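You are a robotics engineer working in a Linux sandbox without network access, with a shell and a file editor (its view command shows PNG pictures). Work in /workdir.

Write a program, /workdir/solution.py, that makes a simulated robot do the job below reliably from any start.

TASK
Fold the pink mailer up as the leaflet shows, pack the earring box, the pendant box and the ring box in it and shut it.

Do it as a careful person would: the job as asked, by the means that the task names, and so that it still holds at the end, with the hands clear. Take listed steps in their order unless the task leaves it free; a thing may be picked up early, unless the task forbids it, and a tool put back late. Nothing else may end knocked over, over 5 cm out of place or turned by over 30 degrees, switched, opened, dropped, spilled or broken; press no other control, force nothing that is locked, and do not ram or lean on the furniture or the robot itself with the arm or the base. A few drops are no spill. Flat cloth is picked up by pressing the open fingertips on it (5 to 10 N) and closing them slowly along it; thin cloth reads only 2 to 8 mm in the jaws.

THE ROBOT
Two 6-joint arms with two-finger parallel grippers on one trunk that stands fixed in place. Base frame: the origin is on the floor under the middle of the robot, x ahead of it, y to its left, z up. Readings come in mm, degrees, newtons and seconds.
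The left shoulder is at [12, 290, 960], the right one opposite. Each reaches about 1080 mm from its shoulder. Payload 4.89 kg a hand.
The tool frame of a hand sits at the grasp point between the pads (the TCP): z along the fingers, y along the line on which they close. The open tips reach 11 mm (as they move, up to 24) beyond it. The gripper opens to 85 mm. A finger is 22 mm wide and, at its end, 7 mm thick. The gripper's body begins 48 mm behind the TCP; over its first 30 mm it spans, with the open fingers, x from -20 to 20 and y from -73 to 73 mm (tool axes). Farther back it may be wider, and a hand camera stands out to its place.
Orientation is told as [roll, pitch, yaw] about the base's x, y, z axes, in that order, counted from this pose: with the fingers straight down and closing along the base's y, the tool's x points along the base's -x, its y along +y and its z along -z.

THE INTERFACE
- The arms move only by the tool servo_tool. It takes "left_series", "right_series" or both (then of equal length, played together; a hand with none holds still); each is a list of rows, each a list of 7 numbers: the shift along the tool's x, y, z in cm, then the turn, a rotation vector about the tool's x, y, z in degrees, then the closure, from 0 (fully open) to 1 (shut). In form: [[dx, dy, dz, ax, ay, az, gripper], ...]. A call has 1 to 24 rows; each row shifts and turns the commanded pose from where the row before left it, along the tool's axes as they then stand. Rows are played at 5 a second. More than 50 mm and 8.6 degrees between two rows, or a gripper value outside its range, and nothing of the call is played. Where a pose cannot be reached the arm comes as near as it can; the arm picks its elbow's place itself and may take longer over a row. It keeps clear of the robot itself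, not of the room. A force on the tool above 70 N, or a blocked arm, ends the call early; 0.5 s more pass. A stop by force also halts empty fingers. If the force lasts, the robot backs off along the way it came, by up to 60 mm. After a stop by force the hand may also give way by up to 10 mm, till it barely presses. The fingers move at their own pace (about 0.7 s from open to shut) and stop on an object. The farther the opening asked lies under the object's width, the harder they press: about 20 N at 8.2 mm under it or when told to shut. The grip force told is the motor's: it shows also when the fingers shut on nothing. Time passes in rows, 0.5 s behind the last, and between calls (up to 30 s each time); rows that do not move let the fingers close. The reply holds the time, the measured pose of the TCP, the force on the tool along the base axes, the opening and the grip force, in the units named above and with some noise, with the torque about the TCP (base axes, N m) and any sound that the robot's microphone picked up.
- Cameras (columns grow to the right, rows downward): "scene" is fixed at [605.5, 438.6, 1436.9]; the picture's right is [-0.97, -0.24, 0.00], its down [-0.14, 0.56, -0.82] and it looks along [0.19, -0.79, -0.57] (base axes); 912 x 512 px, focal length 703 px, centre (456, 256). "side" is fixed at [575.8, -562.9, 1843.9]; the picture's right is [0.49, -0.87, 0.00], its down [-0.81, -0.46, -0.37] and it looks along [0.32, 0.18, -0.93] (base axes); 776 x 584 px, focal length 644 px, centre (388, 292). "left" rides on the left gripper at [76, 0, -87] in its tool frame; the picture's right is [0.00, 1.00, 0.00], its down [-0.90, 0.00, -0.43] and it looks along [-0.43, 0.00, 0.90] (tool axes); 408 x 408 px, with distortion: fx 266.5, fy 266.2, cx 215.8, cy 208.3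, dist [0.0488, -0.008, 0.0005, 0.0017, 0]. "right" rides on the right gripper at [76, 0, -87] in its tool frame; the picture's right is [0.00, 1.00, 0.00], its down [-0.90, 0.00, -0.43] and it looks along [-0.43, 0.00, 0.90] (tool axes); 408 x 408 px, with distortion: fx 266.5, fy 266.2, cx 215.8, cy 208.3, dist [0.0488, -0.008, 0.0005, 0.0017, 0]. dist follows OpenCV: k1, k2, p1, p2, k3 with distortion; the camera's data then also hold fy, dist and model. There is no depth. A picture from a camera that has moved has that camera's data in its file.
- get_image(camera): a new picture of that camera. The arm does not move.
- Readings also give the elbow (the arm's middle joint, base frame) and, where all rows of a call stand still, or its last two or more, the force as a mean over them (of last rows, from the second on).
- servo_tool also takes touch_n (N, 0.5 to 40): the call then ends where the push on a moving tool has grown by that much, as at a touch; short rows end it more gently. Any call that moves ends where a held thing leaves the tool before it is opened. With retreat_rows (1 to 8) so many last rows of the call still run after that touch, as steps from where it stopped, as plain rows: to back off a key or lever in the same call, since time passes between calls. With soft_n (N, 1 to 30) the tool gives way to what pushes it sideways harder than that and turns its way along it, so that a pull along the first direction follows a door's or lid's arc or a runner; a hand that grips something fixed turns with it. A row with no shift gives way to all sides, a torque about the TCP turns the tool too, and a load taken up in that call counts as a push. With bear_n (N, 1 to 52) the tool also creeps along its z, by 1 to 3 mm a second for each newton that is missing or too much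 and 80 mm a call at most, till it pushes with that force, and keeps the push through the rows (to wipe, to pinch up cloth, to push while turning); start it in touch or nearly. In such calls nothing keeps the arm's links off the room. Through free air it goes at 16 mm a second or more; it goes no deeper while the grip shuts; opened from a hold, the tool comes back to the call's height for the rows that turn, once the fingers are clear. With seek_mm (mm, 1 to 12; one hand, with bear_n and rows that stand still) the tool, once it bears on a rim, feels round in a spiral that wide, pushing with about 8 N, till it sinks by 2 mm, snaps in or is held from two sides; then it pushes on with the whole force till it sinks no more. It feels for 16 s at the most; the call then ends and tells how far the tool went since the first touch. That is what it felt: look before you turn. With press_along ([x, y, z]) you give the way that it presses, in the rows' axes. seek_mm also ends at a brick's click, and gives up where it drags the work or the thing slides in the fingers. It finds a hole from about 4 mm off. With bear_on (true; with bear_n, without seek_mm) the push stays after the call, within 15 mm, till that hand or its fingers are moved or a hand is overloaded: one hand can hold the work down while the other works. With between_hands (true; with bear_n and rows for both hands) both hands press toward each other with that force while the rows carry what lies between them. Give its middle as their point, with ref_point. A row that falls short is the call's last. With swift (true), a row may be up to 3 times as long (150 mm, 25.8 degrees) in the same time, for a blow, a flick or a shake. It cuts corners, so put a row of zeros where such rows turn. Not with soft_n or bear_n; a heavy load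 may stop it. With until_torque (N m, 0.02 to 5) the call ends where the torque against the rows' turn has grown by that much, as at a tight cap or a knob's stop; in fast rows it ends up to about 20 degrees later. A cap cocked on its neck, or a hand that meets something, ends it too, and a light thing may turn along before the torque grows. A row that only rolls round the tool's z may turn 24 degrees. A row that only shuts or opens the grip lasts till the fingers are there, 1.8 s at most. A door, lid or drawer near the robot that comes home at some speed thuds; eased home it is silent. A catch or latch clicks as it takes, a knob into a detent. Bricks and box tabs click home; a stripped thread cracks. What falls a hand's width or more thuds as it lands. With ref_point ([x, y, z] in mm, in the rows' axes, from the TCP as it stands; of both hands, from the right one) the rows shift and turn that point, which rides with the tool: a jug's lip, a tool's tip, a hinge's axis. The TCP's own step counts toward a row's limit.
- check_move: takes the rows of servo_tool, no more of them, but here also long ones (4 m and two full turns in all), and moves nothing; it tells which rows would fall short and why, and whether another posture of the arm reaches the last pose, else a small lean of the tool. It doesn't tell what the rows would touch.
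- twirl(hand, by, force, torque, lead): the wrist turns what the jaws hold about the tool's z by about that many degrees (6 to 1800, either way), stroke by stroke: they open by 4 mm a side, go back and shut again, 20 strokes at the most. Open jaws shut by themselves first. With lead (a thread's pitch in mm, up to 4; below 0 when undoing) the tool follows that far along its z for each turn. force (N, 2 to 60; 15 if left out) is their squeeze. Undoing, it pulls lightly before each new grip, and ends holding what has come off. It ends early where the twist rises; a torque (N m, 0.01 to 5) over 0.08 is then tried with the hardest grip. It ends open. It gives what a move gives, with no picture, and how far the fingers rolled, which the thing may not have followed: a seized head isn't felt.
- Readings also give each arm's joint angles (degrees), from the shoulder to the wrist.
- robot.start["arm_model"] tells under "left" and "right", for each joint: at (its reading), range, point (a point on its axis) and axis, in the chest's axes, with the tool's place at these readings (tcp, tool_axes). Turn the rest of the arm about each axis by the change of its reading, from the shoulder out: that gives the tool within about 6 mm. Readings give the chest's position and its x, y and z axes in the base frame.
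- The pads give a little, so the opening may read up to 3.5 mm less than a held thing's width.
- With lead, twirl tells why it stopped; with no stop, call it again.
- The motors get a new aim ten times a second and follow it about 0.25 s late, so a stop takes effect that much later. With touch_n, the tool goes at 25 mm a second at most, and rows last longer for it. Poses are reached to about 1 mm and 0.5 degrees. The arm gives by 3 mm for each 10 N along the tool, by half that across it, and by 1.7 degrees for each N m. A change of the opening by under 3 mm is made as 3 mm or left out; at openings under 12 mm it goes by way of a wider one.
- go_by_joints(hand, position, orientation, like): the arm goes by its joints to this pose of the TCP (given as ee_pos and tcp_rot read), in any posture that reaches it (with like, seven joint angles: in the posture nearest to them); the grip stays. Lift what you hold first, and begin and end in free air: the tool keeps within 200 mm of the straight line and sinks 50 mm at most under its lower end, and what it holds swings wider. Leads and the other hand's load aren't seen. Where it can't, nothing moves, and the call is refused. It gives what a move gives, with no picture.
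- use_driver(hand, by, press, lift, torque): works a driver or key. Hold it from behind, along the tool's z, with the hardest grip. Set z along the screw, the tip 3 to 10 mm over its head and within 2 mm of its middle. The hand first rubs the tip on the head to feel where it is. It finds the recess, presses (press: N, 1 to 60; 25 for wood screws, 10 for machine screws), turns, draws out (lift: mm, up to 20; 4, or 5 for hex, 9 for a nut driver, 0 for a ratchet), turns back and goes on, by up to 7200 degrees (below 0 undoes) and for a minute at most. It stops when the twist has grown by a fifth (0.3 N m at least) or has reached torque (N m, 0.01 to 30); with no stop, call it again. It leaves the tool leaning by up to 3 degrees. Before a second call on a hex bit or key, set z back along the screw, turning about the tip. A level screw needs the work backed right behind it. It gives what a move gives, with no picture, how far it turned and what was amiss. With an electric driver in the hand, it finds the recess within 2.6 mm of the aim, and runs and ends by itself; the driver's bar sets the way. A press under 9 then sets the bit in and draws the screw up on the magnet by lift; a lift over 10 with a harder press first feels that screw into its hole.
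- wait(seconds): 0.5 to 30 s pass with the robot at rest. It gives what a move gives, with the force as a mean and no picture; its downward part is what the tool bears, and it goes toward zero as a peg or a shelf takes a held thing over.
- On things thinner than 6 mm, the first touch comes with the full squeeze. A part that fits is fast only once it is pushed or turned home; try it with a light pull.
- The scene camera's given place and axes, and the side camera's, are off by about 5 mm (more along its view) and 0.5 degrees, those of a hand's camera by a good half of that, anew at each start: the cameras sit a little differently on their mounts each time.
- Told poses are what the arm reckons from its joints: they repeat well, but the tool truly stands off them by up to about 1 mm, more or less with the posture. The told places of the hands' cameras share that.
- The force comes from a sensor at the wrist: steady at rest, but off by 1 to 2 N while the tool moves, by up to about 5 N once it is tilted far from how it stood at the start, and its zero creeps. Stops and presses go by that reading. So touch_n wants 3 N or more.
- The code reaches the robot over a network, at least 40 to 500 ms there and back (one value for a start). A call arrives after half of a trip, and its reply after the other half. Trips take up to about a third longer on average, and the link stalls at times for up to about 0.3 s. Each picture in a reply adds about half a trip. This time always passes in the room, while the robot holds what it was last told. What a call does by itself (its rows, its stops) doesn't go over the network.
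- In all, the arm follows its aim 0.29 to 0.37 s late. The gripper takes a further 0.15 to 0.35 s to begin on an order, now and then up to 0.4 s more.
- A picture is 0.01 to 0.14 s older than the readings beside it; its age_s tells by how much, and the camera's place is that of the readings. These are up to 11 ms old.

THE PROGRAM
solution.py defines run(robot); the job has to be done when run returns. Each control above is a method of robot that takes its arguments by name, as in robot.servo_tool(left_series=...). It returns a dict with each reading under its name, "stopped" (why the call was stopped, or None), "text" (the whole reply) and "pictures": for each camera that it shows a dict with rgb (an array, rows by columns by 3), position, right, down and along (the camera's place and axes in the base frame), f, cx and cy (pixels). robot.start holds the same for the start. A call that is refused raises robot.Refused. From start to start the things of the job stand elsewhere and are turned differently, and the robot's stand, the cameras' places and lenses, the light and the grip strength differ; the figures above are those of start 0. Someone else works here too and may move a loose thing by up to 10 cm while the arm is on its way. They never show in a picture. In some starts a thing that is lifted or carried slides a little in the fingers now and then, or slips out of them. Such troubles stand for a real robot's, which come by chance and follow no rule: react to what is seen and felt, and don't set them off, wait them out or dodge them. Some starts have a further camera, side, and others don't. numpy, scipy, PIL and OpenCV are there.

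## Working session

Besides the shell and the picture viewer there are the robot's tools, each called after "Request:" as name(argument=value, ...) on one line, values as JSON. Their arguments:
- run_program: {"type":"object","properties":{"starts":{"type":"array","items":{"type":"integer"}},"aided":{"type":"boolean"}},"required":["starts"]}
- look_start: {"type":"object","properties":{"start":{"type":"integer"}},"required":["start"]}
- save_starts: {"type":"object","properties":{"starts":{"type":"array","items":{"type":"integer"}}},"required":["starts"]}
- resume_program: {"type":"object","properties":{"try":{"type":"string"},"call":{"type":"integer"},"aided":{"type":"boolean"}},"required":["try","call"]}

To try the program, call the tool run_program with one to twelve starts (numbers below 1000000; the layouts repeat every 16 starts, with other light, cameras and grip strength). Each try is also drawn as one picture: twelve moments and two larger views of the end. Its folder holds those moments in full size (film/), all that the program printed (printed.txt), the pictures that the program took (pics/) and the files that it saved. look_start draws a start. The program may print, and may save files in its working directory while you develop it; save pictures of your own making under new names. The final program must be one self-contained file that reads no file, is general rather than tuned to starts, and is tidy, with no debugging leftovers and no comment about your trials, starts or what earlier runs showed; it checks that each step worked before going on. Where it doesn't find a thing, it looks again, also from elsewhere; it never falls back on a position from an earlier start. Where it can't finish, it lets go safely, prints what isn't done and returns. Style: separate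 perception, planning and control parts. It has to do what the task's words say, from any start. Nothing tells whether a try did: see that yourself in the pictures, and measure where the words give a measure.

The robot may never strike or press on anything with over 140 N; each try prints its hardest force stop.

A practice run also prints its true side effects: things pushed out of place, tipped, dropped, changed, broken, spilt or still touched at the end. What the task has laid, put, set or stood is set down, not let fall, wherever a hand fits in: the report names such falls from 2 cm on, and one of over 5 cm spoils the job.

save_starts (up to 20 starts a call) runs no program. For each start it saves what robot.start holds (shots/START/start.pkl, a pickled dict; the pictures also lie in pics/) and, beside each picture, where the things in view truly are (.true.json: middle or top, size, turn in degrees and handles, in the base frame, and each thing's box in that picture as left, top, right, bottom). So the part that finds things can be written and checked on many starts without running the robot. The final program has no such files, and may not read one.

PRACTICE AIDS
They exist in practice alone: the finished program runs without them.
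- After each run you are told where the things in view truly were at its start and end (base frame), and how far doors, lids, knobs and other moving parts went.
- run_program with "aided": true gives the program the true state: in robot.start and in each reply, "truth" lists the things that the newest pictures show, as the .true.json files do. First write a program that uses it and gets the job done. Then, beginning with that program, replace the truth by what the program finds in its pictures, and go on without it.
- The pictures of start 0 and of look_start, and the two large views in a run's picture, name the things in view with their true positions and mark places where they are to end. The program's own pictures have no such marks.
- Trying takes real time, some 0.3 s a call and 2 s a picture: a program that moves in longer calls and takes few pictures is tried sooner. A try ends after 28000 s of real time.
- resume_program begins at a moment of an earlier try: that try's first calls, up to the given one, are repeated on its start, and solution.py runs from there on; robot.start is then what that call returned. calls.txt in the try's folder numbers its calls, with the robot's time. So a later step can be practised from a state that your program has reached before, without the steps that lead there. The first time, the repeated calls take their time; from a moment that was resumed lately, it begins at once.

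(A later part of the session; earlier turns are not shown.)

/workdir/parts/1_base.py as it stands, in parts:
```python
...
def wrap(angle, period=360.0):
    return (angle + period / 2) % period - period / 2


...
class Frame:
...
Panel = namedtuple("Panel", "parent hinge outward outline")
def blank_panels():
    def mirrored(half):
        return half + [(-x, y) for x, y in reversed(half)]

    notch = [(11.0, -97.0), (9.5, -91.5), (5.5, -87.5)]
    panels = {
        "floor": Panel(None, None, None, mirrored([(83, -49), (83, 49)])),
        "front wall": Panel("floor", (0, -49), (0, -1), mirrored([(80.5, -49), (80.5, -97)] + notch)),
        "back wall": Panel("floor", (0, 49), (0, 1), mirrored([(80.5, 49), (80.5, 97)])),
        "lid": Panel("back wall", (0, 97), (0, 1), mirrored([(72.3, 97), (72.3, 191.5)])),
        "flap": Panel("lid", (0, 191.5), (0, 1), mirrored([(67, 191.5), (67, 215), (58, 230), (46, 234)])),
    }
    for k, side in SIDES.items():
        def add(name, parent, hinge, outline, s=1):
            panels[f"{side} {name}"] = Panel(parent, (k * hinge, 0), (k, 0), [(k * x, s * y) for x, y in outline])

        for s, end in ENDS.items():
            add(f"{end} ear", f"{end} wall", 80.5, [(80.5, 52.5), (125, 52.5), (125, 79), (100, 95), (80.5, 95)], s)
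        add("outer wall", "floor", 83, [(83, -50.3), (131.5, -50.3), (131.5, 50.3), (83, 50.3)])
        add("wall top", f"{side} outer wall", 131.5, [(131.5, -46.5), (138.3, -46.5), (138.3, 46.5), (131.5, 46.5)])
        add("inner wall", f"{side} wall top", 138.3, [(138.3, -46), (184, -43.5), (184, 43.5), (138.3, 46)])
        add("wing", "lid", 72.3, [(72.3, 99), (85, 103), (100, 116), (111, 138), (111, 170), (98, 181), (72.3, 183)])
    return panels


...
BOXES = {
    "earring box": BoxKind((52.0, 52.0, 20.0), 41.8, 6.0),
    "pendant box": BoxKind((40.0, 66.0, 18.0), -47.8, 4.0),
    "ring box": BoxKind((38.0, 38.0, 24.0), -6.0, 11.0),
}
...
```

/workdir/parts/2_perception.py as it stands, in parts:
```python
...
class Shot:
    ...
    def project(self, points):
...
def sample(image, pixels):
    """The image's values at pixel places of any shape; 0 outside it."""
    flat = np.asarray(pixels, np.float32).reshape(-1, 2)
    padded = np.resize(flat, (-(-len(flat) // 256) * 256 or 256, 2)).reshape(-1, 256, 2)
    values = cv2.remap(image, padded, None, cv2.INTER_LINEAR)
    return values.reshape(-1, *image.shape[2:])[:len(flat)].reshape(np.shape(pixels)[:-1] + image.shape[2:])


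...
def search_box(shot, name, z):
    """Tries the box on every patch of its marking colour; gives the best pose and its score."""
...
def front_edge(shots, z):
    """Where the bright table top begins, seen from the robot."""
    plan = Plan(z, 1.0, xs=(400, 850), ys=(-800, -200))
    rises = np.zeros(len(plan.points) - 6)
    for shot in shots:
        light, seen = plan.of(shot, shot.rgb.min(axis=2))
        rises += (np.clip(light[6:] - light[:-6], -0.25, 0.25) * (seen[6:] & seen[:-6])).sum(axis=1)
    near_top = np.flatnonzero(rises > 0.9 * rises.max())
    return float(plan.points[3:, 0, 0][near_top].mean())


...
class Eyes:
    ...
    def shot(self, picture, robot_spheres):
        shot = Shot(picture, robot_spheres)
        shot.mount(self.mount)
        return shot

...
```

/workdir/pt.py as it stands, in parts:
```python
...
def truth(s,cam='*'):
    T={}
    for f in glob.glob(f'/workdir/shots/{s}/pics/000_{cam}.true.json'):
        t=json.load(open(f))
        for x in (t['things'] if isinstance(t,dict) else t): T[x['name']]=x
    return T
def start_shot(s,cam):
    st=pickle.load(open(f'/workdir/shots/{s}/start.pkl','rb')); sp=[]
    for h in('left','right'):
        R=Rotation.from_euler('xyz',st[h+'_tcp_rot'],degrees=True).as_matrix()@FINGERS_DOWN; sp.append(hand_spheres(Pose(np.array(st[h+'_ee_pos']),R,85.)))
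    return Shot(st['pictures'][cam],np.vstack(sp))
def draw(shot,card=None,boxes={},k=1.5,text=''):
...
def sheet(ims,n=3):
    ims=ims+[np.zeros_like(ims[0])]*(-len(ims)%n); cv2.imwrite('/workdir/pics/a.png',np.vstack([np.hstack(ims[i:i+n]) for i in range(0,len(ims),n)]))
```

View /workdir/pics/a.png

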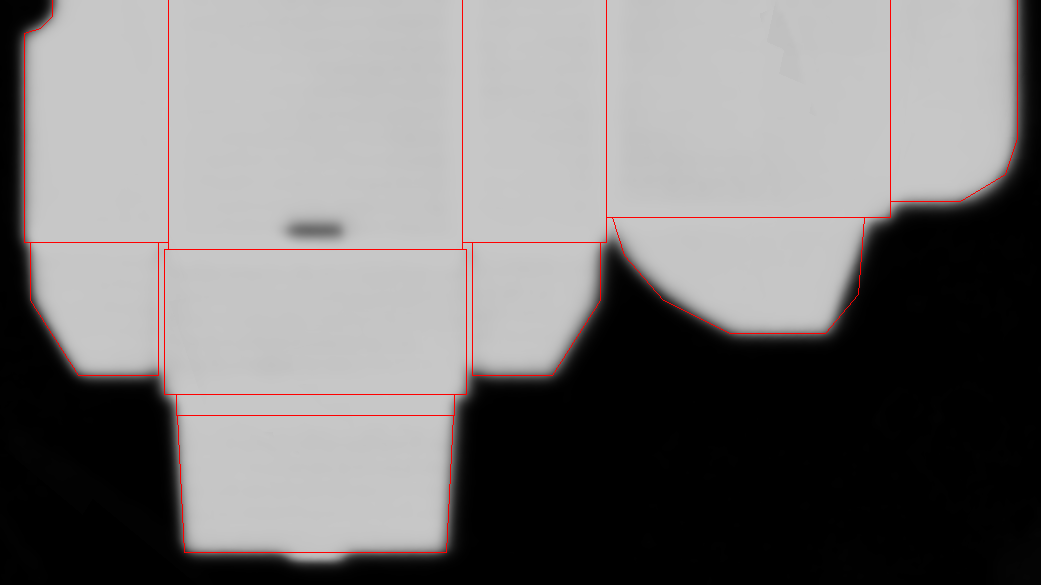

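```bash
cd /workdir && python3 - <<'E'
import re
p='parts/1_base.py'; s=open(p).read()
s=s.replace('''        "flap": Panel("lid", (0, 191.5), (0, 1), mirrored([(67, 191.5), (67, 215), (58, 230), (46, 234)])),''','''        "flap": Panel("lid", (0, 191.5), (0, 1), mirrored([(67.3, 191.5)] + rounding)),''')
s=s.replace('''    panels = {
        "floor"''','''    rounding = [(67.3, 213.5), (65.2, 220.4), (62, 225.4), (55, 231), (47, 233.6)]
    panels = {
        "floor"''')
s=s.replace("(125, 79), (100, 95), (80.5, 95)]","(125, 79), (100, 93.7), (80.5, 95)]")
s=s.replace('''138.3, [(138.3, -46), (184, -43.5), (184, 43.5), (138.3, 46)])''','''138.3,
            [(138.3, -46), (184, -43.5), (184, -10), (186.8, -7), (186.8, 7), (184, 10), (184, 43.5), (138.3, 46)])''')
s=s.replace('''72.3, [(72.3, 99), (85, 103), (100, 116), (111, 138), (111, 170), (98, 181), (72.3, 183)])''','''72.3,
            [(72.3, 99), (79, 99.5), (89.2, 107.4), (97.9, 117.2), (111, 139), (111, 171.3), (72.3, 185.3)])''')
open(p,'w').write(s)
p='parts/2_perception.py'; s=open(p).read()
s=s.replace('''shot.rgb.min(axis=2))
        rises += (np.clip(light[6:] - light[:-6], -0.25, 0.25) * (seen[6:] & seen[:-6])).sum(axis=1)''','''np.clip(shot.rgb.min(axis=2), 0.5, 0.9))
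        rises += ((light[6:] - light[:-6]) * (seen[6:] & seen[:-6])).sum(axis=1)''')
open(p,'w').write(s)
E
cat > t.py <<'E'
from pt import *
ims=[]; t0=time.time(); R={n:[] for n in BOXES}; ed=[]
for s in range(56):
    T=truth(s)
    for cam in('right','left'):
        sh=start_shot(s,cam); B={}; bad=[]
        if cam=='right': ed.append(round(front_edge([sh],740))-(650 if s%16 in(0,3,7,11,12) else 600))
        for n in BOXES:
            x=T[n]; c=np.array([*x['centre'][:2],760]); vis=sample(sh.open,sh.project(c+np.array([[0,0,0],[25,25,0],[-25,25,0],[25,-25,0],[-25,-25,0]]))).min()>.9
            b,sc=search_box(sh,n,740); B[n]=b; e=999 if b is None else np.linalg.norm(b.o[:2]-c[:2]); ey=0 if b is None else wrap(b.yaw-x['yaw'],180 if 'pend' in n else 90)
            R[n].append((vis,e,ey,sc,s))
            if (vis and (e>14 or sc<.45 or abs(ey)>5)) or (e>14 and sc>.4): bad.append(f'{n[:3]} {e:.0f} {ey:.0f} {sc:.2f}')
        if bad: ims.append(draw(sh,None,B,1,f'{s} '+','.join(bad)))
print(ed)
for n,v in R.items():
    v=np.array(v); ok=v[:,1]<14; print(n,'visible',int(v[:,0].sum()),'hit',np.sort(v[ok&(v[:,0]>0),3])[:8],'missed',int(((v[:,0]>0)&~ok).sum()),'false',np.sort(v[~ok,3])[::-1][:8],'yaw sd',v[ok&(v[:,0]>0),2].std())
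print(len(ims),time.time()-t0); sheet(ims[:9],3)
E
python3 t.py
```

```text
[-6, -9, -6, -2, -4, -5, -6, -5, -8, -4, -8, -6, -7, -4, -3, -6, -10, -4, -6, -4, -9, -6, -10, -8, -6, -8, -1, -12, -5, -4, -4, -8, -3, -3, -12, -8, -2, -7, -4, -7, -6, -3, -6, -1, -4, -7, -4, -10, -8, -10, -5, -2, -7, -9, -2, -4]
earring box visible 22 hit [0.54 0.62 0.63 0.64 0.65 0.66 0.66 0.67] missed 2 false [0.33 0.27 0.25 0.23 0.22 0.21 0.21 0.21] yaw sd 0.4264680527307995
pendant box visible 9 hit [0.57 0.64 0.76 0.78 0.78 0.79 0.8  0.85] missed 0 false [0.4  0.4  0.35 0.29 0.28 0.25 0.22 0.22] yaw sd 0.5773502691896257
ring box visible 7 hit [0.81 0.9  0.9  0.9  0.91 0.92 0.93] missed 0 false [0.5  0.36 0.31 0.23 0.2  0.   0.   0.  ] yaw sd 1.0690449676496976
3 21.10260272026062
```

View /workdir/pics/a.png

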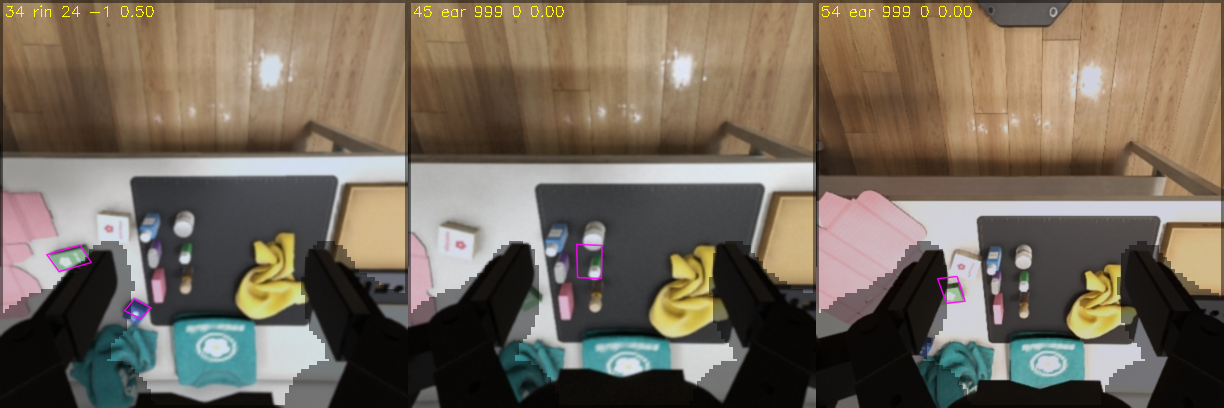

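```bash
cd /workdir && ls && wc -l parts/*.py && cat build.py
```

```text
__pycache__
build.py
card.py
dump.py
geo.py
kin.py
lib.py
ov.py
parts
pics
pt.py
reach.py
runs
search1.py
search2.py
shots
show.py
solution.py
start0
t.py
  276 parts/1_base.py
  393 parts/2_perception.py
  197 parts/3_control.py
  208 parts/4_planning.py
  332 parts/5_job.py
   78 parts/dev.py
 1484 total
import sys,glob
# build.py final | build.py KEY=VALUE ...
src=''.join(open(f).read() for f in sorted(glob.glob('/workdir/parts/[0-9]_*.py')))
if sys.argv[1:]!=['final']:
    cfg=dict(AIDED=True,VERBOSE=False,RESUME=None,LAST=99,PEEK='side',QUIET=False)
    for a in sys.argv[1:]:
        k,v=a.split('=',1)
        if k=='RESUME':
            r,i=v.split(':'); cfg[k]=glob.glob(f'/workdir/runs/{r}*/state{i}.pkl')[0]
            import pickle; print(cfg[k].split('/')[3],'call',pickle.load(open(cfg[k],'rb'))['calls'])
        else: cfg[k]=eval(v)
    src+='\n'+''.join(f'{k} = {v!r}\n' for k,v in cfg.items())+open('/workdir/parts/dev.py').read()
compile(src,'s','exec'); open('/workdir/solution.py','w').write(src); print(len(src.split('\n')),'lines')
```

```bash
cd /workdir && cat parts/1_base.py parts/2_perception.py
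```

```text
"""Folds the pink mailer, packs the three jewellery boxes in it and shuts it.

A flat panel cannot be picked off the table, and a crease keeps only part of a
fold.  So the blank is first turned so that its ears, side walls and tuck flap
hang over the table's edge, where they are creased.  It is then put together in
the leaflet's order, packed and shut.  Lengths are in mm, angles in degrees.
"""
import math
import re
from collections import namedtuple

import cv2
import numpy as np
from scipy.spatial.transform import Rotation


# =============================================================================
# Geometry
# =============================================================================

UP = np.array([0.0, 0.0, 1.0])
Pose = namedtuple("Pose", "p R w")  # TCP, tool axes as columns, opening


class Trouble(Exception):
    """A step did not work."""


def sind(angle):
    return math.sin(math.radians(angle))


def cosd(angle):
    return math.cos(math.radians(angle))


def wrap(angle, period=360.0):
    return (angle + period / 2) % period - period / 2


def unit(vector):
    vector = np.asarray(vector, float)
    return vector / np.linalg.norm(vector)


def turn(axis, angle):
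    """Rotation matrix about a unit axis."""
    x, y, z = axis
    cross = np.array([[0, -z, y], [z, 0, -x], [-y, x, 0]], float)
    return np.eye(3) + sind(angle) * cross + (1 - cosd(angle)) * cross @ cross


def rotation_vector(R):
    return np.degrees(Rotation.from_matrix(R).as_rotvec())


def rotation_matrix(vector):
    return Rotation.from_rotvec(np.radians(vector)).as_matrix()


def tool_axes(fingers, camera_side):
    """Tool axes from the fingers' direction and the side that the camera is on."""
    z = unit(fingers)
    x = unit(np.asarray(camera_side, float) - z * np.dot(camera_side, z))
    return np.stack([x, np.cross(z, x), z], axis=1)


def leaning(azimuth, tilt, camera_below=True):
    """Tool axes with the fingers down, leaning by tilt toward the azimuth."""
    ahead = np.array([cosd(azimuth), sind(azimuth), 0.0])
    top = ahead * cosd(tilt) + UP * sind(tilt)
    return tool_axes(ahead * sind(tilt) - UP * cosd(tilt), -top if camera_below else top)


def shifted(pose, shift, w=None):
    return Pose(pose.p + shift, pose.R, pose.w if w is None else w)


class Frame:
    """A level frame with its origin at o, turned by yaw about the vertical."""

    def __init__(self, x, y, z, yaw):
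        self.o = np.array([x, y, z], float)
        self.yaw = float(yaw)
        self.R = turn(UP, yaw)
        self.ex, self.ey = self.R[:, 0], self.R[:, 1]

    def __call__(self, x, y, z=0.0):
        return self.o + self.vector(x, y, z)

    def vector(self, x, y, z=0.0):
        return self.R @ np.array([x, y, z], float)

    def local(self, points):
        return (np.asarray(points) - self.o) @ self.R

    def toward(self, other, share):
        return Frame(*(self.o + (other.o - self.o) * share), self.yaw + (other.yaw - self.yaw) * share)

    def near(self, other, distance, angle):
        return np.linalg.norm(self.o - other.o) <= distance and abs(wrap(self.yaw - other.yaw)) <= angle


# =============================================================================
# Models of the mailer, the boxes and the robot
# =============================================================================

# The mailer's frame has its origin under the middle of the floor, Y toward the
# lid and X toward the right side wall.  Hinge angles are 0 in the flat blank.
THICKNESS = 2.9
HINGE_Z = THICKNESS / 2
BLANK_MIDDLE = (0.0, 47.0)
SIDES = {1: "right", -1: "left"}
ENDS = {1: "back", -1: "front"}
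Panel = namedtuple("Panel", "parent hinge outward outline")


def blank_panels():
    def mirrored(half):
        return half + [(-x, y) for x, y in reversed(half)]

    notch = [(11.0, -97.0), (9.5, -91.5), (5.5, -87.5)]
    rounding = [(67.3, 213.5), (65.2, 220.4), (62, 225.4), (55, 231), (47, 233.6)]
    panels = {
        "floor": Panel(None, None, None, mirrored([(83, -49), (83, 49)])),
        "front wall": Panel("floor", (0, -49), (0, -1), mirrored([(80.5, -49), (80.5, -97)] + notch)),
        "back wall": Panel("floor", (0, 49), (0, 1), mirrored([(80.5, 49), (80.5, 97)])),
        "lid": Panel("back wall", (0, 97), (0, 1), mirrored([(72.3, 97), (72.3, 191.5)])),
        "flap": Panel("lid", (0, 191.5), (0, 1), mirrored([(67.3, 191.5)] + rounding)),
    }
    for k, side in SIDES.items():
        def add(name, parent, hinge, outline, s=1):
            panels[f"{side} {name}"] = Panel(parent, (k * hinge, 0), (k, 0), [(k * x, s * y) for x, y in outline])

        for s, end in ENDS.items():
            add(f"{end} ear", f"{end} wall", 80.5, [(80.5, 52.5), (125, 52.5), (125, 79), (100, 93.7), (80.5, 95)], s)
        add("outer wall", "floor", 83, [(83, -50.3), (131.5, -50.3), (131.5, 50.3), (83, 50.3)])
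        add("wall top", f"{side} outer wall", 131.5, [(131.5, -46.5), (138.3, -46.5), (138.3, 46.5), (131.5, 46.5)])
        add("inner wall", f"{side} wall top", 138.3,
            [(138.3, -46), (184, -43.5), (184, -10), (186.8, -7), (186.8, 7), (184, 10), (184, 43.5), (138.3, 46)])
        add("wing", "lid", 72.3,
            [(72.3, 99), (79, 99.5), (89.2, 107.4), (97.9, 117.2), (111, 139), (111, 171.3), (72.3, 185.3)])
    return panels


PANELS = blank_panels()


class Card:
    """The mailer as it stands: its frame and its hinge angles."""

    def __init__(self, frame, angles=None):
        self.frame = frame
        self.angles = dict(angles or {})
        self._placed = {"floor": (frame.R, frame.o)}

    def angle(self, name):
        return self.angles.get(name, 0.0)

    def folded(self, angles):
        return Card(self.frame, {**self.angles, **angles})

    def moved(self, frame):
        return Card(frame, self.angles)

    def placed(self, name):
        """Rotation and shift that take a panel from the flat blank to the base frame."""
        if name not in self._placed:
            parent, hinge, outward, _ = PANELS[name]
            R, t = self.placed(parent)
            fold = turn((outward[1], -outward[0], 0), self.angle(name))
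            pivot = np.array([*hinge, HINGE_Z])
            self._placed[name] = R @ fold, R @ (pivot - fold @ pivot) + t
        return self._placed[name]

    def point(self, name, x, y, z=HINGE_Z):
        R, t = self.placed(name)
        return R @ np.array([x, y, z]) + t


# size, place along the mailer's X, and the pads' height over the box's foot
BoxKind = namedtuple("BoxKind", "size slot grip_height")
BOXES = {
    "earring box": BoxKind((52.0, 52.0, 20.0), 41.8, 6.0),
    "pendant box": BoxKind((40.0, 66.0, 18.0), -47.8, 4.0),
    "ring box": BoxKind((38.0, 38.0, 24.0), -6.0, 11.0),
}

FULL_OPENING = 85.0
PAD_THICKNESS = 7.5
PAD_HALF_WIDTH = 11.0


def tip_reach(w):
    """How far the fingertips stand beyond the TCP at an opening."""
    return math.sqrt(57.5 ** 2 - (w / 2 - 5.6) ** 2) - 33.8


def hand_spheres(pose):
    """Spheres (x, y, z, radius) that cover the gripper, its camera and the flange."""
    half, tip, shut = pose.w / 2, tip_reach(pose.w), 1 - pose.w / FULL_OPENING
    spheres = [(0, 0, -85, 30), (0, 0, -110, 40), (0, 0, -135, 42), (0, 0, -165, 42), (0, 0, -200, 44),
               (0, 0, -242, 48), (0, 0, -270, 46), (82, 0, -100, 24), (58, 0, -115, 13),
               (-45, 0, -100, 20), (-45, 0, -122, 20)]
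    for s in (-1, 1):
        joint = np.array([0, s * (half + 18), tip - 51])
        knuckle = np.array([0, s * (55 - 6 * shut), 24 * shut - 90])
        spheres += [(x, s * (half + 4), tip - z, 4.5) for x in (-7, 0, 7) for z in (4, 12, 20, 28, 34)]
        spheres += [(0, s * (half + 5), tip - 24, 11), (0, s * (half + 10), tip - 38, 14), (*joint, 15),
                    (*(joint + knuckle) / 2, 16), (*knuckle, 16)]
        spheres += [(x, s * (half + 13) / 2, (tip - 123) / 2, 11) for x in (-9, 9)]
    spheres = np.array(spheres, float)
    return np.c_[spheres[:, :3] @ pose.R.T + pose.p, spheres[:, 3]]


def sphere_gap(a, b):
    return (np.linalg.norm(a[:, None, :3] - b[None, :, :3], axis=2) - a[:, None, 3] - b[None, :, 3]).min()


class Arm:
    """Kinematics of one arm, from the model in the start readings."""

    def __init__(self, start, side):
        model = start["arm_model"][side]
        chest, origin = np.array(start["chest axes"]).T, np.array(start["chest position"])
        self.moving = [i for i, (low, high) in enumerate(model["range"]) if high > low]
        self.zero = np.array(model["at"])[self.moving]
        self.limits = np.array(model["range"])[self.moving]
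        self.points = np.array(model["point"])[self.moving] @ chest.T + origin
        self.axes = [unit(chest @ model["axis"][i]) for i in self.moving]
        self.tcp = chest @ model["tcp"] + origin
        self.tool = chest @ np.array(model["tool_axes"]).T

    def forward(self, joints):
        """TCP, tool axes, and a point on each joint's axis and that axis."""
        R, t, points, axes = np.eye(3), np.zeros(3), [], []
        for point, axis, angle in zip(self.points, self.axes, joints - self.zero):
            points.append(R @ point + t)
            axes.append(R @ axis)
            step = turn(axis, angle)
            R, t = R @ step, R @ (point - step @ point) + t
        return R @ self.tcp + t, R @ self.tool, np.array(points), np.array(axes)

    def inverse(self, pose, joints):
        """Joint angles near the given ones that reach the pose, or None."""
        for _ in range(60):
            p, R, points, axes = self.forward(joints)
            error = np.r_[pose.p - p, 300 * np.radians(rotation_vector(pose.R @ R.T))]
            if np.linalg.norm(error) < 0.5:
                return joints
            J = np.vstack([np.cross(axes, p - points).T, 300 * axes.T])
            step = np.degrees(np.linalg.solve(J.T @ J + 100 * np.eye(len(joints)), J.T @ error))
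            joints = np.clip(joints + step * min(1, 20 / abs(step).max()), *self.limits.T)
        return None

    def track(self, poses):
        """Joint angles along the poses, or None if the arm cannot follow them."""
        for roll in (0, -120, 120):
            course = [np.r_[self.zero[:-1], roll]]
            for pose in poses:
                course.append(self.inverse(pose, course[-1]))
                if course[-1] is None:
                    break
            else:
                return np.array(course[1:])
        return None

    def spheres(self, joints):
        """Spheres that cover the forearm and the wrist."""
        p, R, points, _ = self.forward(joints)
        elbow, wrist, bend, flange = points[2], points[3], points[4], p - 242 * R[:, 2]
        links = ((elbow, wrist), (wrist + 0.3 * (wrist - bend), bend), (bend + 0.3 * (bend - flange), flange))
        centres = np.vstack([np.linspace(a, b, int(np.linalg.norm(a - b) / 30) + 2) for a, b in links])
        return np.c_[centres, np.full(len(centres), 48.0)]


# =============================================================================
# Perception
# =============================================================================

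Table = namedtuple("Table", "z edge")  # height of the top, x of the front edge


class Shot:
    """A white-balanced picture of the hand's camera, with the parts that the robot hides."""

    def __init__(self, picture, robot_spheres):
        self.told_place = np.array(picture["position"], float)
        self.told_axes = np.array([picture["right"], picture["down"], picture["along"]], float).T
        self.focal = np.array([picture["f"], picture.get("fy", picture["f"])], float)
        self.centre = np.array([picture["cx"], picture["cy"]], float)
        self.distortion = np.array(picture.get("dist", np.zeros(5)), float)
        self.mount(np.zeros(6))

        rgb = cv2.GaussianBlur(np.asarray(picture["rgb"], np.float32), (0, 0), 0.6)
        self.size = rgb.shape[1::-1]
        pixels = rgb[::3, ::3].reshape(-1, 3)
        low, high = np.percentile(pixels[:, 1], (88, 98))
        self.rgb = rgb / np.median(pixels[(pixels[:, 1] >= low) & (pixels[:, 1] <= high)], axis=0)
        self.bright = self.rgb.max(axis=2)
        self.red = (self.rgb[..., 0] - self.rgb[..., 1]) / (self.bright + 0.03)
        self.blue = (self.rgb[..., 2] - self.rgb[..., 1]) / (self.bright + 0.03)
        self.open = self._open_view(robot_spheres)

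        pink = np.minimum(self.red, 0.75 * self.red + 2 * self.blue) * (self.bright > 0.1)
        clearly = pink[(pink > 0.04) & (self.open > 0)]
        level = np.clip(np.median(clearly), 0.07, 0.22) if clearly.size else 0.2
        self.pink = np.clip(pink / level, 0, 1).astype(np.float32)

    def mount(self, error):
        """Corrects the camera's told place by a shift and a turn in its own axes."""
        self.place = self.told_place + self.told_axes @ error[:3]
        self.axes = self.told_axes @ rotation_matrix(error[3:])

    def _open_view(self, spheres):
        u, v = np.meshgrid(*(np.arange(1.5, size, 4) for size in self.size))
        rays = np.dstack([(u - self.centre[0]) / self.focal[0], (v - self.centre[1]) / self.focal[1], np.ones_like(u)])
        rays /= np.linalg.norm(rays, axis=2, keepdims=True)
        centres, radii = (spheres[:, :3] - self.place) @ self.axes, spheres[:, 3] + 2.5
        outside = np.linalg.norm(centres, axis=1) > radii + 12
        centres, radii = centres[outside], radii[outside]
        along = rays @ centres.T
        hidden = ((along > 0) & ((centres ** 2).sum(axis=1) - along ** 2 < radii ** 2)).any(axis=2)
        view = cv2.resize((~hidden).astype(np.float32), self.size, interpolation=cv2.INTER_NEAREST)
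        return cv2.erode(view, np.ones((7, 7)), borderType=cv2.BORDER_CONSTANT, borderValue=0)

    def project(self, points):
        local = (np.asarray(points) - self.place) @ self.axes
        flat = np.clip(local[..., :2] / np.maximum(local[..., 2:], 1.0), -1.5, 1.5)
        x, y = flat[..., 0], flat[..., 1]
        k1, k2, p1, p2, k3 = self.distortion
        r2 = x * x + y * y
        radial = 1 + r2 * (k1 + r2 * (k2 + r2 * k3))
        return self.centre + self.focal * np.stack([x * radial + 2 * p1 * x * y + p2 * (r2 + 2 * x * x),
                                                    y * radial + 2 * p2 * x * y + p1 * (r2 + 2 * y * y)], axis=-1)


def sample(image, pixels):
    """The image's values at pixel places of any shape; 0 outside it."""
    flat = np.asarray(pixels, np.float32).reshape(-1, 2)
    padded = np.resize(flat, (-(-len(flat) // 256) * 256 or 256, 2)).reshape(-1, 256, 2)
    values = cv2.remap(image, padded, None, cv2.INTER_LINEAR)
    return values.reshape(-1, *image.shape[2:])[:len(flat)].reshape(np.shape(pixels)[:-1] + image.shape[2:])


class Plan:
    """A level grid over the table, rows along x and columns along y."""

    def __init__(self, z, cell, xs=(420, 1240), ys=(-1000, 150)):
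        self.cell, self.origin = cell, np.array([xs[0], ys[0]], float)
        x, y = np.meshgrid(np.arange(*xs, cell), np.arange(*ys, cell), indexing="ij")
< truncated lines 352-372 >
...linalg.norm(b - a) / 4))
        points += [a + (b - a) * (i + 0.5) / count for i in range(count)]
        normals += [sense * unit([b[1] - a[1], a[0] - b[0]])] * count
    return np.array(points), np.array(normals)


RIMS = {name: rim_samples(panel.outline) for name, panel in PANELS.items()}
HINGES = [name for name, panel in PANELS.items() if panel.parent]


def facing_points(card, name, shot, points):
    """Points of a panel's outline in the base frame, on the face that the camera sees."""
    R, t = card.placed(name)
    face = THICKNESS if (shot.place - t) @ R[:, 2] > HINGE_Z else 0.0
    return np.c_[points, np.full(len(points), face)] @ R.T + t


def silhouette(card, shot):
    mask = np.zeros((2 * shot.size[1], 2 * shot.size[0]), np.uint8)
    for name, panel in PANELS.items():
        faces = [facing_points(card, name, shot, panel.outline)]
        if panel.parent:
            root = [p for p in panel.outline if abs(np.dot(np.subtract(p, panel.hinge), panel.outward)) < 0.01]
            faces.append(np.array([card.point(part, *p, z) for part in (name, panel.parent)
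                                   for p in root for z in (0, THICKNESS)]))
        polygons = [np.round((2 * shot.project(face) + 0.5) * 16).astype(np.int32) for face in faces]
        for polygon in polygons[:1] + [cv2.convexHull(fold) for fold in polygons[1:]]:
            cv2.fillPoly(mask, [polygon], 1, shift=4)
    return cv2.resize(mask.astype(np.float32), shot.size, interpolation=cv2.INTER_AREA)


def outline_points(card, shot):
    """Points of the card that make its outline in a shot: places, panels, pixels and outward pixel directions."""
    points, owners, tangents, outs = [], [], [], []
    for name, (rim, normals) in RIMS.items():
        R = card.placed(name)[0]
        points.append(facing_points(card, name, shot, rim))
        tangents.append(normals[:, ::-1] * [-1, 1] @ R[:, :2].T)
        outs.append(normals @ R[:, :2].T)
        owners += [name] * len(rim)
    points, tangents, outs = np.vstack(points), np.vstack(tangents), np.vstack(outs)
    pixels = shot.project(points)
    normals = (shot.project(points + tangents) - pixels)[:, ::-1] * [-1, 1]
    normals *= np.sign((normals * (shot.project(points + outs) - pixels)).sum(axis=1, keepdims=True))
    length = np.linalg.norm(normals, axis=1)
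    normals /= np.maximum(length, 1e-6)[:, None]
    across = pixels[:, None] + normals[:, None] * np.array([-3, -1.3, 1.3, 3])[:, None]
    mask = sample(silhouette(card, shot), across)
    keep = (mask[:, :2].min(axis=1) > 0.7) & (mask[:, 2:].max(axis=1) < 0.3) & (length > 0.15) \
        & (sample(shot.open, across).min(axis=1) > 0.9)
    return points[keep], np.array(owners)[keep], pixels[keep], normals[keep]


def pink_edges(shot, pixels, normals, reach):
    """How far out along each normal the pink ends, and how clearly."""
    offsets = np.arange(-reach - 2, reach + 2.1, 0.5)
    profile = sample(shot.pink, pixels[:, None] + normals[:, None] * offsets[:, None])
    count = len(offsets) - 8
    step = sum(profile[:, i:i + count] - profile[:, 8 - i:8 - i + count] for i in range(1, 4)) / 3
    offsets = offsets[4:-4]
    best = np.clip(np.argmax(step * (1 - 0.5 * (offsets / reach) ** 2), axis=1), 1, count - 2)
    before, peak, after = (step[np.arange(len(best)), best + i] for i in (-1, 0, 1))
    return offsets[best] + 0.5 * np.clip((before - after) / np.minimum(2 * (before + after - 2 * peak), -1e-6), -1, 1), peak


def moves_with(name, hinge):
    return name is not None and (name == hinge or moves_with(PANELS[name].parent, hinge))


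CARRIED = {hinge: [name for name in PANELS if moves_with(name, hinge)] for hinge in HINGES}


def outline_equations(card, shot, reach):
    """Misfits of the outline in pixels, their clearness, and their change with each unknown.

    The unknowns: x, y, z, yaw, the hinge angles, the mount's six errors, and the outline's swell.
    """
    points, owners, pixels, normals = outline_points(card, shot)
    misfit, clearness = pink_edges(shot, pixels, normals, reach)
    slope = np.stack([((shot.project(points + 0.1 * axis) - pixels) * normals).sum(axis=1) / 0.1
                      for axis in np.eye(3)], axis=1)

    def turning(axis, pivot):
        return (slope * np.cross(axis, points - pivot)).sum(axis=1) * math.radians(1)

    columns = [*slope.T, turning(UP, card.frame.o)]
    for name in HINGES:
        parent, hinge, outward, _ = PANELS[name]
        axis = card.placed(parent)[0] @ [outward[1], -outward[0], 0]
        columns.append(turning(axis, card.point(parent, *hinge)) * np.isin(owners, CARRIED[name]))
    columns += [-slope @ axis for axis in shot.axes.T] + [-turning(axis, shot.place) for axis in shot.axes.T]
    return misfit, clearness, np.stack(columns + [np.ones(len(points))], axis=1)


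def fit_outline(shots, card, mount, spreads, calibrating=False):
    """Fits the card, and when calibrating its height and the camera's mount, to the pink outlines.

    Gives the card, the mount and the share of the outline that fits.
    """
    start = np.r_[card.frame.o, card.frame.yaw, [card.angle(name) for name in HINGES], mount, 0.0]
    spread = np.r_[100, 100, spreads.get("z", 1e-3), 100, [spreads[name] for name in HINGES],
                   np.array([4, 4, 4, 0.4, 0.4, 0.4]) * (1 if calibrating else 1e-4), 0.4]
    values, share = start.copy(), 0.0
    for reach in (14, 14, 9, 9, 5, 5, 3, 3, 3):
        parts = [outline_equations(card, shot, reach) for shot in shots]
        misfit, clearness, J = (np.concatenate(part) for part in zip(*parts))
        if len(misfit) < 25:
            return card, mount, 0.0
        misfit, step = misfit - values[-1], np.zeros(len(values))
        for scale in (0.5 * reach, 0.3 * reach, 0.2 * reach):
            weight = (clearness > 0.3) / (1 + ((misfit - J @ step) / scale) ** 2) ** 2 / (0.3 * reach) ** 2
            step = np.linalg.solve((J.T * weight) @ J + np.diag(spread ** -2.0),
                                   (J.T * weight) @ misfit + (start - values) / spread ** 2)
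        values += step
        card, mount = Card(Frame(*values[:4]), zip(HINGES, values[4:-7])), values[-7:-1]
        for shot in shots:
            shot.mount(mount)
        share = float(np.mean((clearness > 0.3) & (abs(misfit - J @ step) < 1.3)))
    return card, mount, share


def agreement(card, shots):
    """Pink pixels that the card covers, less the others that it covers."""
    return sum(float((silhouette(card, shot) * (2 * shot.pink - 1) * shot.open).sum()) for shot in shots)


def search_card(shots, card, yaws):
    """The frame, among all places and the given yaws, at which the card covers the pink best."""
    plan = Plan(card.frame.o[2] + THICKNESS, 5.0)
    layers = [plan.of(shot, shot.pink) for shot in shots]
    pink = sum((2 * image - 1) * seen for image, seen in layers) / np.maximum(1, sum(seen for _, seen in layers))
    half = 52
    pink = np.pad(pink, half).astype(np.float32)
    best = (-np.inf, card.frame)
    for yaw in yaws:
        turned = card.moved(Frame(*card.frame.o, yaw))
        stamp = np.zeros((2 * half + 1, 2 * half + 1), np.float32)
        for name, panel in PANELS.items():
            corners = np.array([turned.point(name, *p) for p in panel.outline])
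            rays = corners - shots[0].place
            shadow = shots[0].place + rays * (plan.points[0, 0, 2] - shots[0].place[2]) / rays[:, 2:]
            cells = (shadow - card.frame.o)[:, 1::-1] / plan.cell + half
            cv2.fillPoly(stamp, [np.round(cells * 16).astype(np.int32)], 1.0, shift=4)
        _, score, _, (column, row) = cv2.minMaxLoc(cv2.matchTemplate(pink, stamp, cv2.TM_CCORR))
        if score > best[0]:
            best = (score, Frame(*plan.points[row, column, :2], card.frame.o[2], yaw))
    return card.moved(best[1])


# ---- the small boxes

def box_colours(shot, name):
    """Where a shot shows the colour that marks the box, and where the colour of its top."""
    if name == "pendant box":
        mark = top = (shot.red < -0.12) & (shot.blue < -0.09) & (shot.blue < 0.45 * shot.red)
    elif name == "ring box":
        mark = top = (shot.blue > 0.2) & (shot.red < -0.03) & (shot.blue > -1.3 * shot.red)
    else:
        top = (abs(shot.red) < 0.07) & (shot.blue < 0.09) & (shot.blue > -0.2) & (shot.bright > 0.62)
        mark = (shot.red > 0.3) & (shot.blue > -0.05) & (shot.bright > 0.4)
    return tuple((mask & (shot.bright > 0.15)).astype(np.float32) for mask in (mark, top))


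def placed_points(poses, z, points):
    """Points of a box for each of the poses (x, y, yaw)."""
    c, s = np.cos(np.radians(poses[:, 2:])), np.sin(np.radians(poses[:, 2:]))
    x, y, height = np.transpose(points)
    return np.dstack([poses[:, :1] + c * x - s * y, poses[:, 1:2] + s * x + c * y, z + height + 0 * c])


def box_scores(shot, name, poses, z, colours, width):
    """How well the box's top, at each pose, has the right colour and a sharp rim all round."""
    half_x, half_y, height = np.array(BOXES[name].size) * [0.5, 0.5, 1]
    rim, normals = rim_samples([(-half_x, -half_y), (half_x, -half_y), (half_x, half_y), (-half_x, half_y)])
    inner, outer, band, beyond = (shot.project(placed_points(poses, z, np.c_[rim + normals * d, np.full(len(rim), height)]))
                                  for d in (-width, width, -3.5, 2 * width + 1))
    inside, seen = sample(shot.rgb, inner), sample(shot.open, outer)
    if name == "earring box":
        step = (inside - sample(shot.rgb, outer))[..., 1]
    else:
        step = np.linalg.norm(inside - sample(shot.rgb, outer), axis=2)
    edge = np.tanh(step / 0.25) * seen
    return edge.mean(axis=1) * (0.2 + 0.8 * sample(colours[1], band).mean(axis=1))


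def fit_box(shot, name, middle, z):
    """The best pose of the box near a place, and its score."""
    colours = box_colours(shot, name)
    pixel = np.linalg.norm(np.r_[middle, z] - shot.place) / shot.focal[0]
    best, score = np.array([*middle, 0.0]), 0.0
    for shift, spin, width in ((np.arange(-12, 13, 3), np.arange(0, 180, 7.5), 2.2),
                               (np.arange(-3, 3.1, 1), np.arange(-6, 6.1, 2), 1.4),
                               (np.arange(-1, 1.1, 0.25), np.arange(-2, 2.1, 0.5), 1.0)):
        poses = best + np.array(np.meshgrid(shift, shift, spin)).reshape(3, -1).T
        scores = box_scores(shot, name, poses, z, colours, max(width, 1.1 * pixel))
        best, score = poses[scores.argmax()], float(scores.max())
    return Frame(*best[:2], z, best[2]), score


def search_box(shot, name, z):
    """Tries the box on every patch of its marking colour; gives the best pose and its score."""
    size = BOXES[name].size
    plan = Plan(z + size[2], 2.0)
    mark, seen = plan.of(shot, box_colours(shot, name)[0])
    span = 7 if name == "earring box" else int(min(size[:2]) / plan.cell)
    cover = cv2.GaussianBlur(cv2.blur(mark * seen, (span, span)), (0, 0), span / 5)
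    if name == "earring box":
        top = plan.of(shot, box_colours(shot, name)[1])[0]
        cover *= cv2.blur(top, (17, 17)) > 0.4
    found = (None, 0.0)
    for _ in range(4):
        _, peak, _, (column, row) = cv2.minMaxLoc(cover)
        if peak < 0.25:
            break
        cv2.circle(cover, (column, row), 15, 0, -1)
        found = max(found, fit_box(shot, name, plan.points[row, column, :2], z), key=lambda fit: fit[1])
    return found


# ---- the table

def front_edge(shots, z):
    """Where the bright table top begins, seen from the robot."""
    plan = Plan(z, 1.0, xs=(400, 850), ys=(-800, -200))
    rises = np.zeros(len(plan.points) - 6)
    for shot in shots:
        light, seen = plan.of(shot, np.clip(shot.rgb.min(axis=2), 0.5, 0.9))
        rises += ((light[6:] - light[:-6]) * (seen[6:] & seen[:-6])).sum(axis=1)
    near_top = np.flatnonzero(rises > 0.9 * rises.max())
    return float(plan.points[3:, 0, 0][near_top].mean())


def clutter(shot, points):
    """How much each point on the table is covered by something that is neither table nor blank."""
    plain = (abs(shot.red) < 0.08) & (abs(shot.blue) < 0.1)
    blank = (shot.pink > 0.6) & (shot.red < 0.33) & (shot.bright > 0.6)
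    cover = np.where(blank | (plain & (shot.bright > 0.45)), 0.0, np.where(plain, 0.3, 1.0)).astype(np.float32)
    pixels = shot.project(points)
    seen = sample(shot.open, pixels)
    return sample(cover, pixels) * seen + 0.3 * (1 - seen)


class Eyes:
    """Finds the things in shots of the right hand's camera, whose mount it calibrates on the flat blank."""

    FITS = 0.62

    def __init__(self):
        self.mount = np.zeros(6)

    def shot(self, picture, robot_spheres):
        shot = Shot(picture, robot_spheres)
        shot.mount(self.mount)
        return shot

    def find_blank(self, shots, z):
        """The flat blank anywhere on a table of about this height, or None."""
        spreads = dict.fromkeys(HINGES, 0.3)
        card = search_card(shots, Card(Frame(800, -400, z, 0)), range(0, 360, 4))
        card, _, share = fit_outline(shots, card, self.mount, {**spreads, "z": 30})
        return card if share > 0.4 else None

    def calibrate(self, shots, card):
        """Calibrates on shots of the flat blank from several sides; gives the blank, or None."""
        card, mount, share = fit_outline(shots, card, self.mount, dict.fromkeys(HINGES, 0.3), calibrating=True)
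        if share > 0.8:
            self.mount = mount
        for shot in shots:
            shot.mount(self.mount)
        return card if share > 0.8 else None

    def fit_card(self, shots, guess, doubtful=()):
        """The mailer, near the guess or elsewhere, with the doubtful hinges at any angle; or None."""
        spreads = {name: 20 if name in doubtful else 0.7 if abs(guess.angle(name)) < 3 else 3 for name in HINGES}
        card, _, share = fit_outline(shots, guess, self.mount, spreads)
        if share < 0.8:
            flat = all(abs(angle) < 10 for angle in guess.angles.values())
            yaws = guess.frame.yaw + (np.arange(0, 360, 4) if flat else np.arange(-60, 61, 4))
            found = search_card(shots, search_card(shots, guess, yaws), yaws)
            card, _, share = max((card, None, share), fit_outline(shots, found, self.mount, spreads), key=lambda fit: fit[2])
        changed = {}
        for name in doubtful:
            scores = {angle: agreement(card.folded({name: angle}), shots) for angle in range(0, 91, 10)}
            angle = max(scores, key=scores.get)
            if scores[angle] > agreement(card, shots) + 60:
                changed[name] = angle
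        if changed:
            card, _, share = fit_outline(shots, card.folded(changed), self.mount, spreads)
        self.share = share
        return card if share > self.FITS else None

    def find_box(self, shots, name, z):
        """A box standing at height z, or None."""
        box, score = max((search_box(shot, name, z) for shot in shots), key=lambda fit: fit[1])
        self.score = score
        return box if score > 0.3 else None
```

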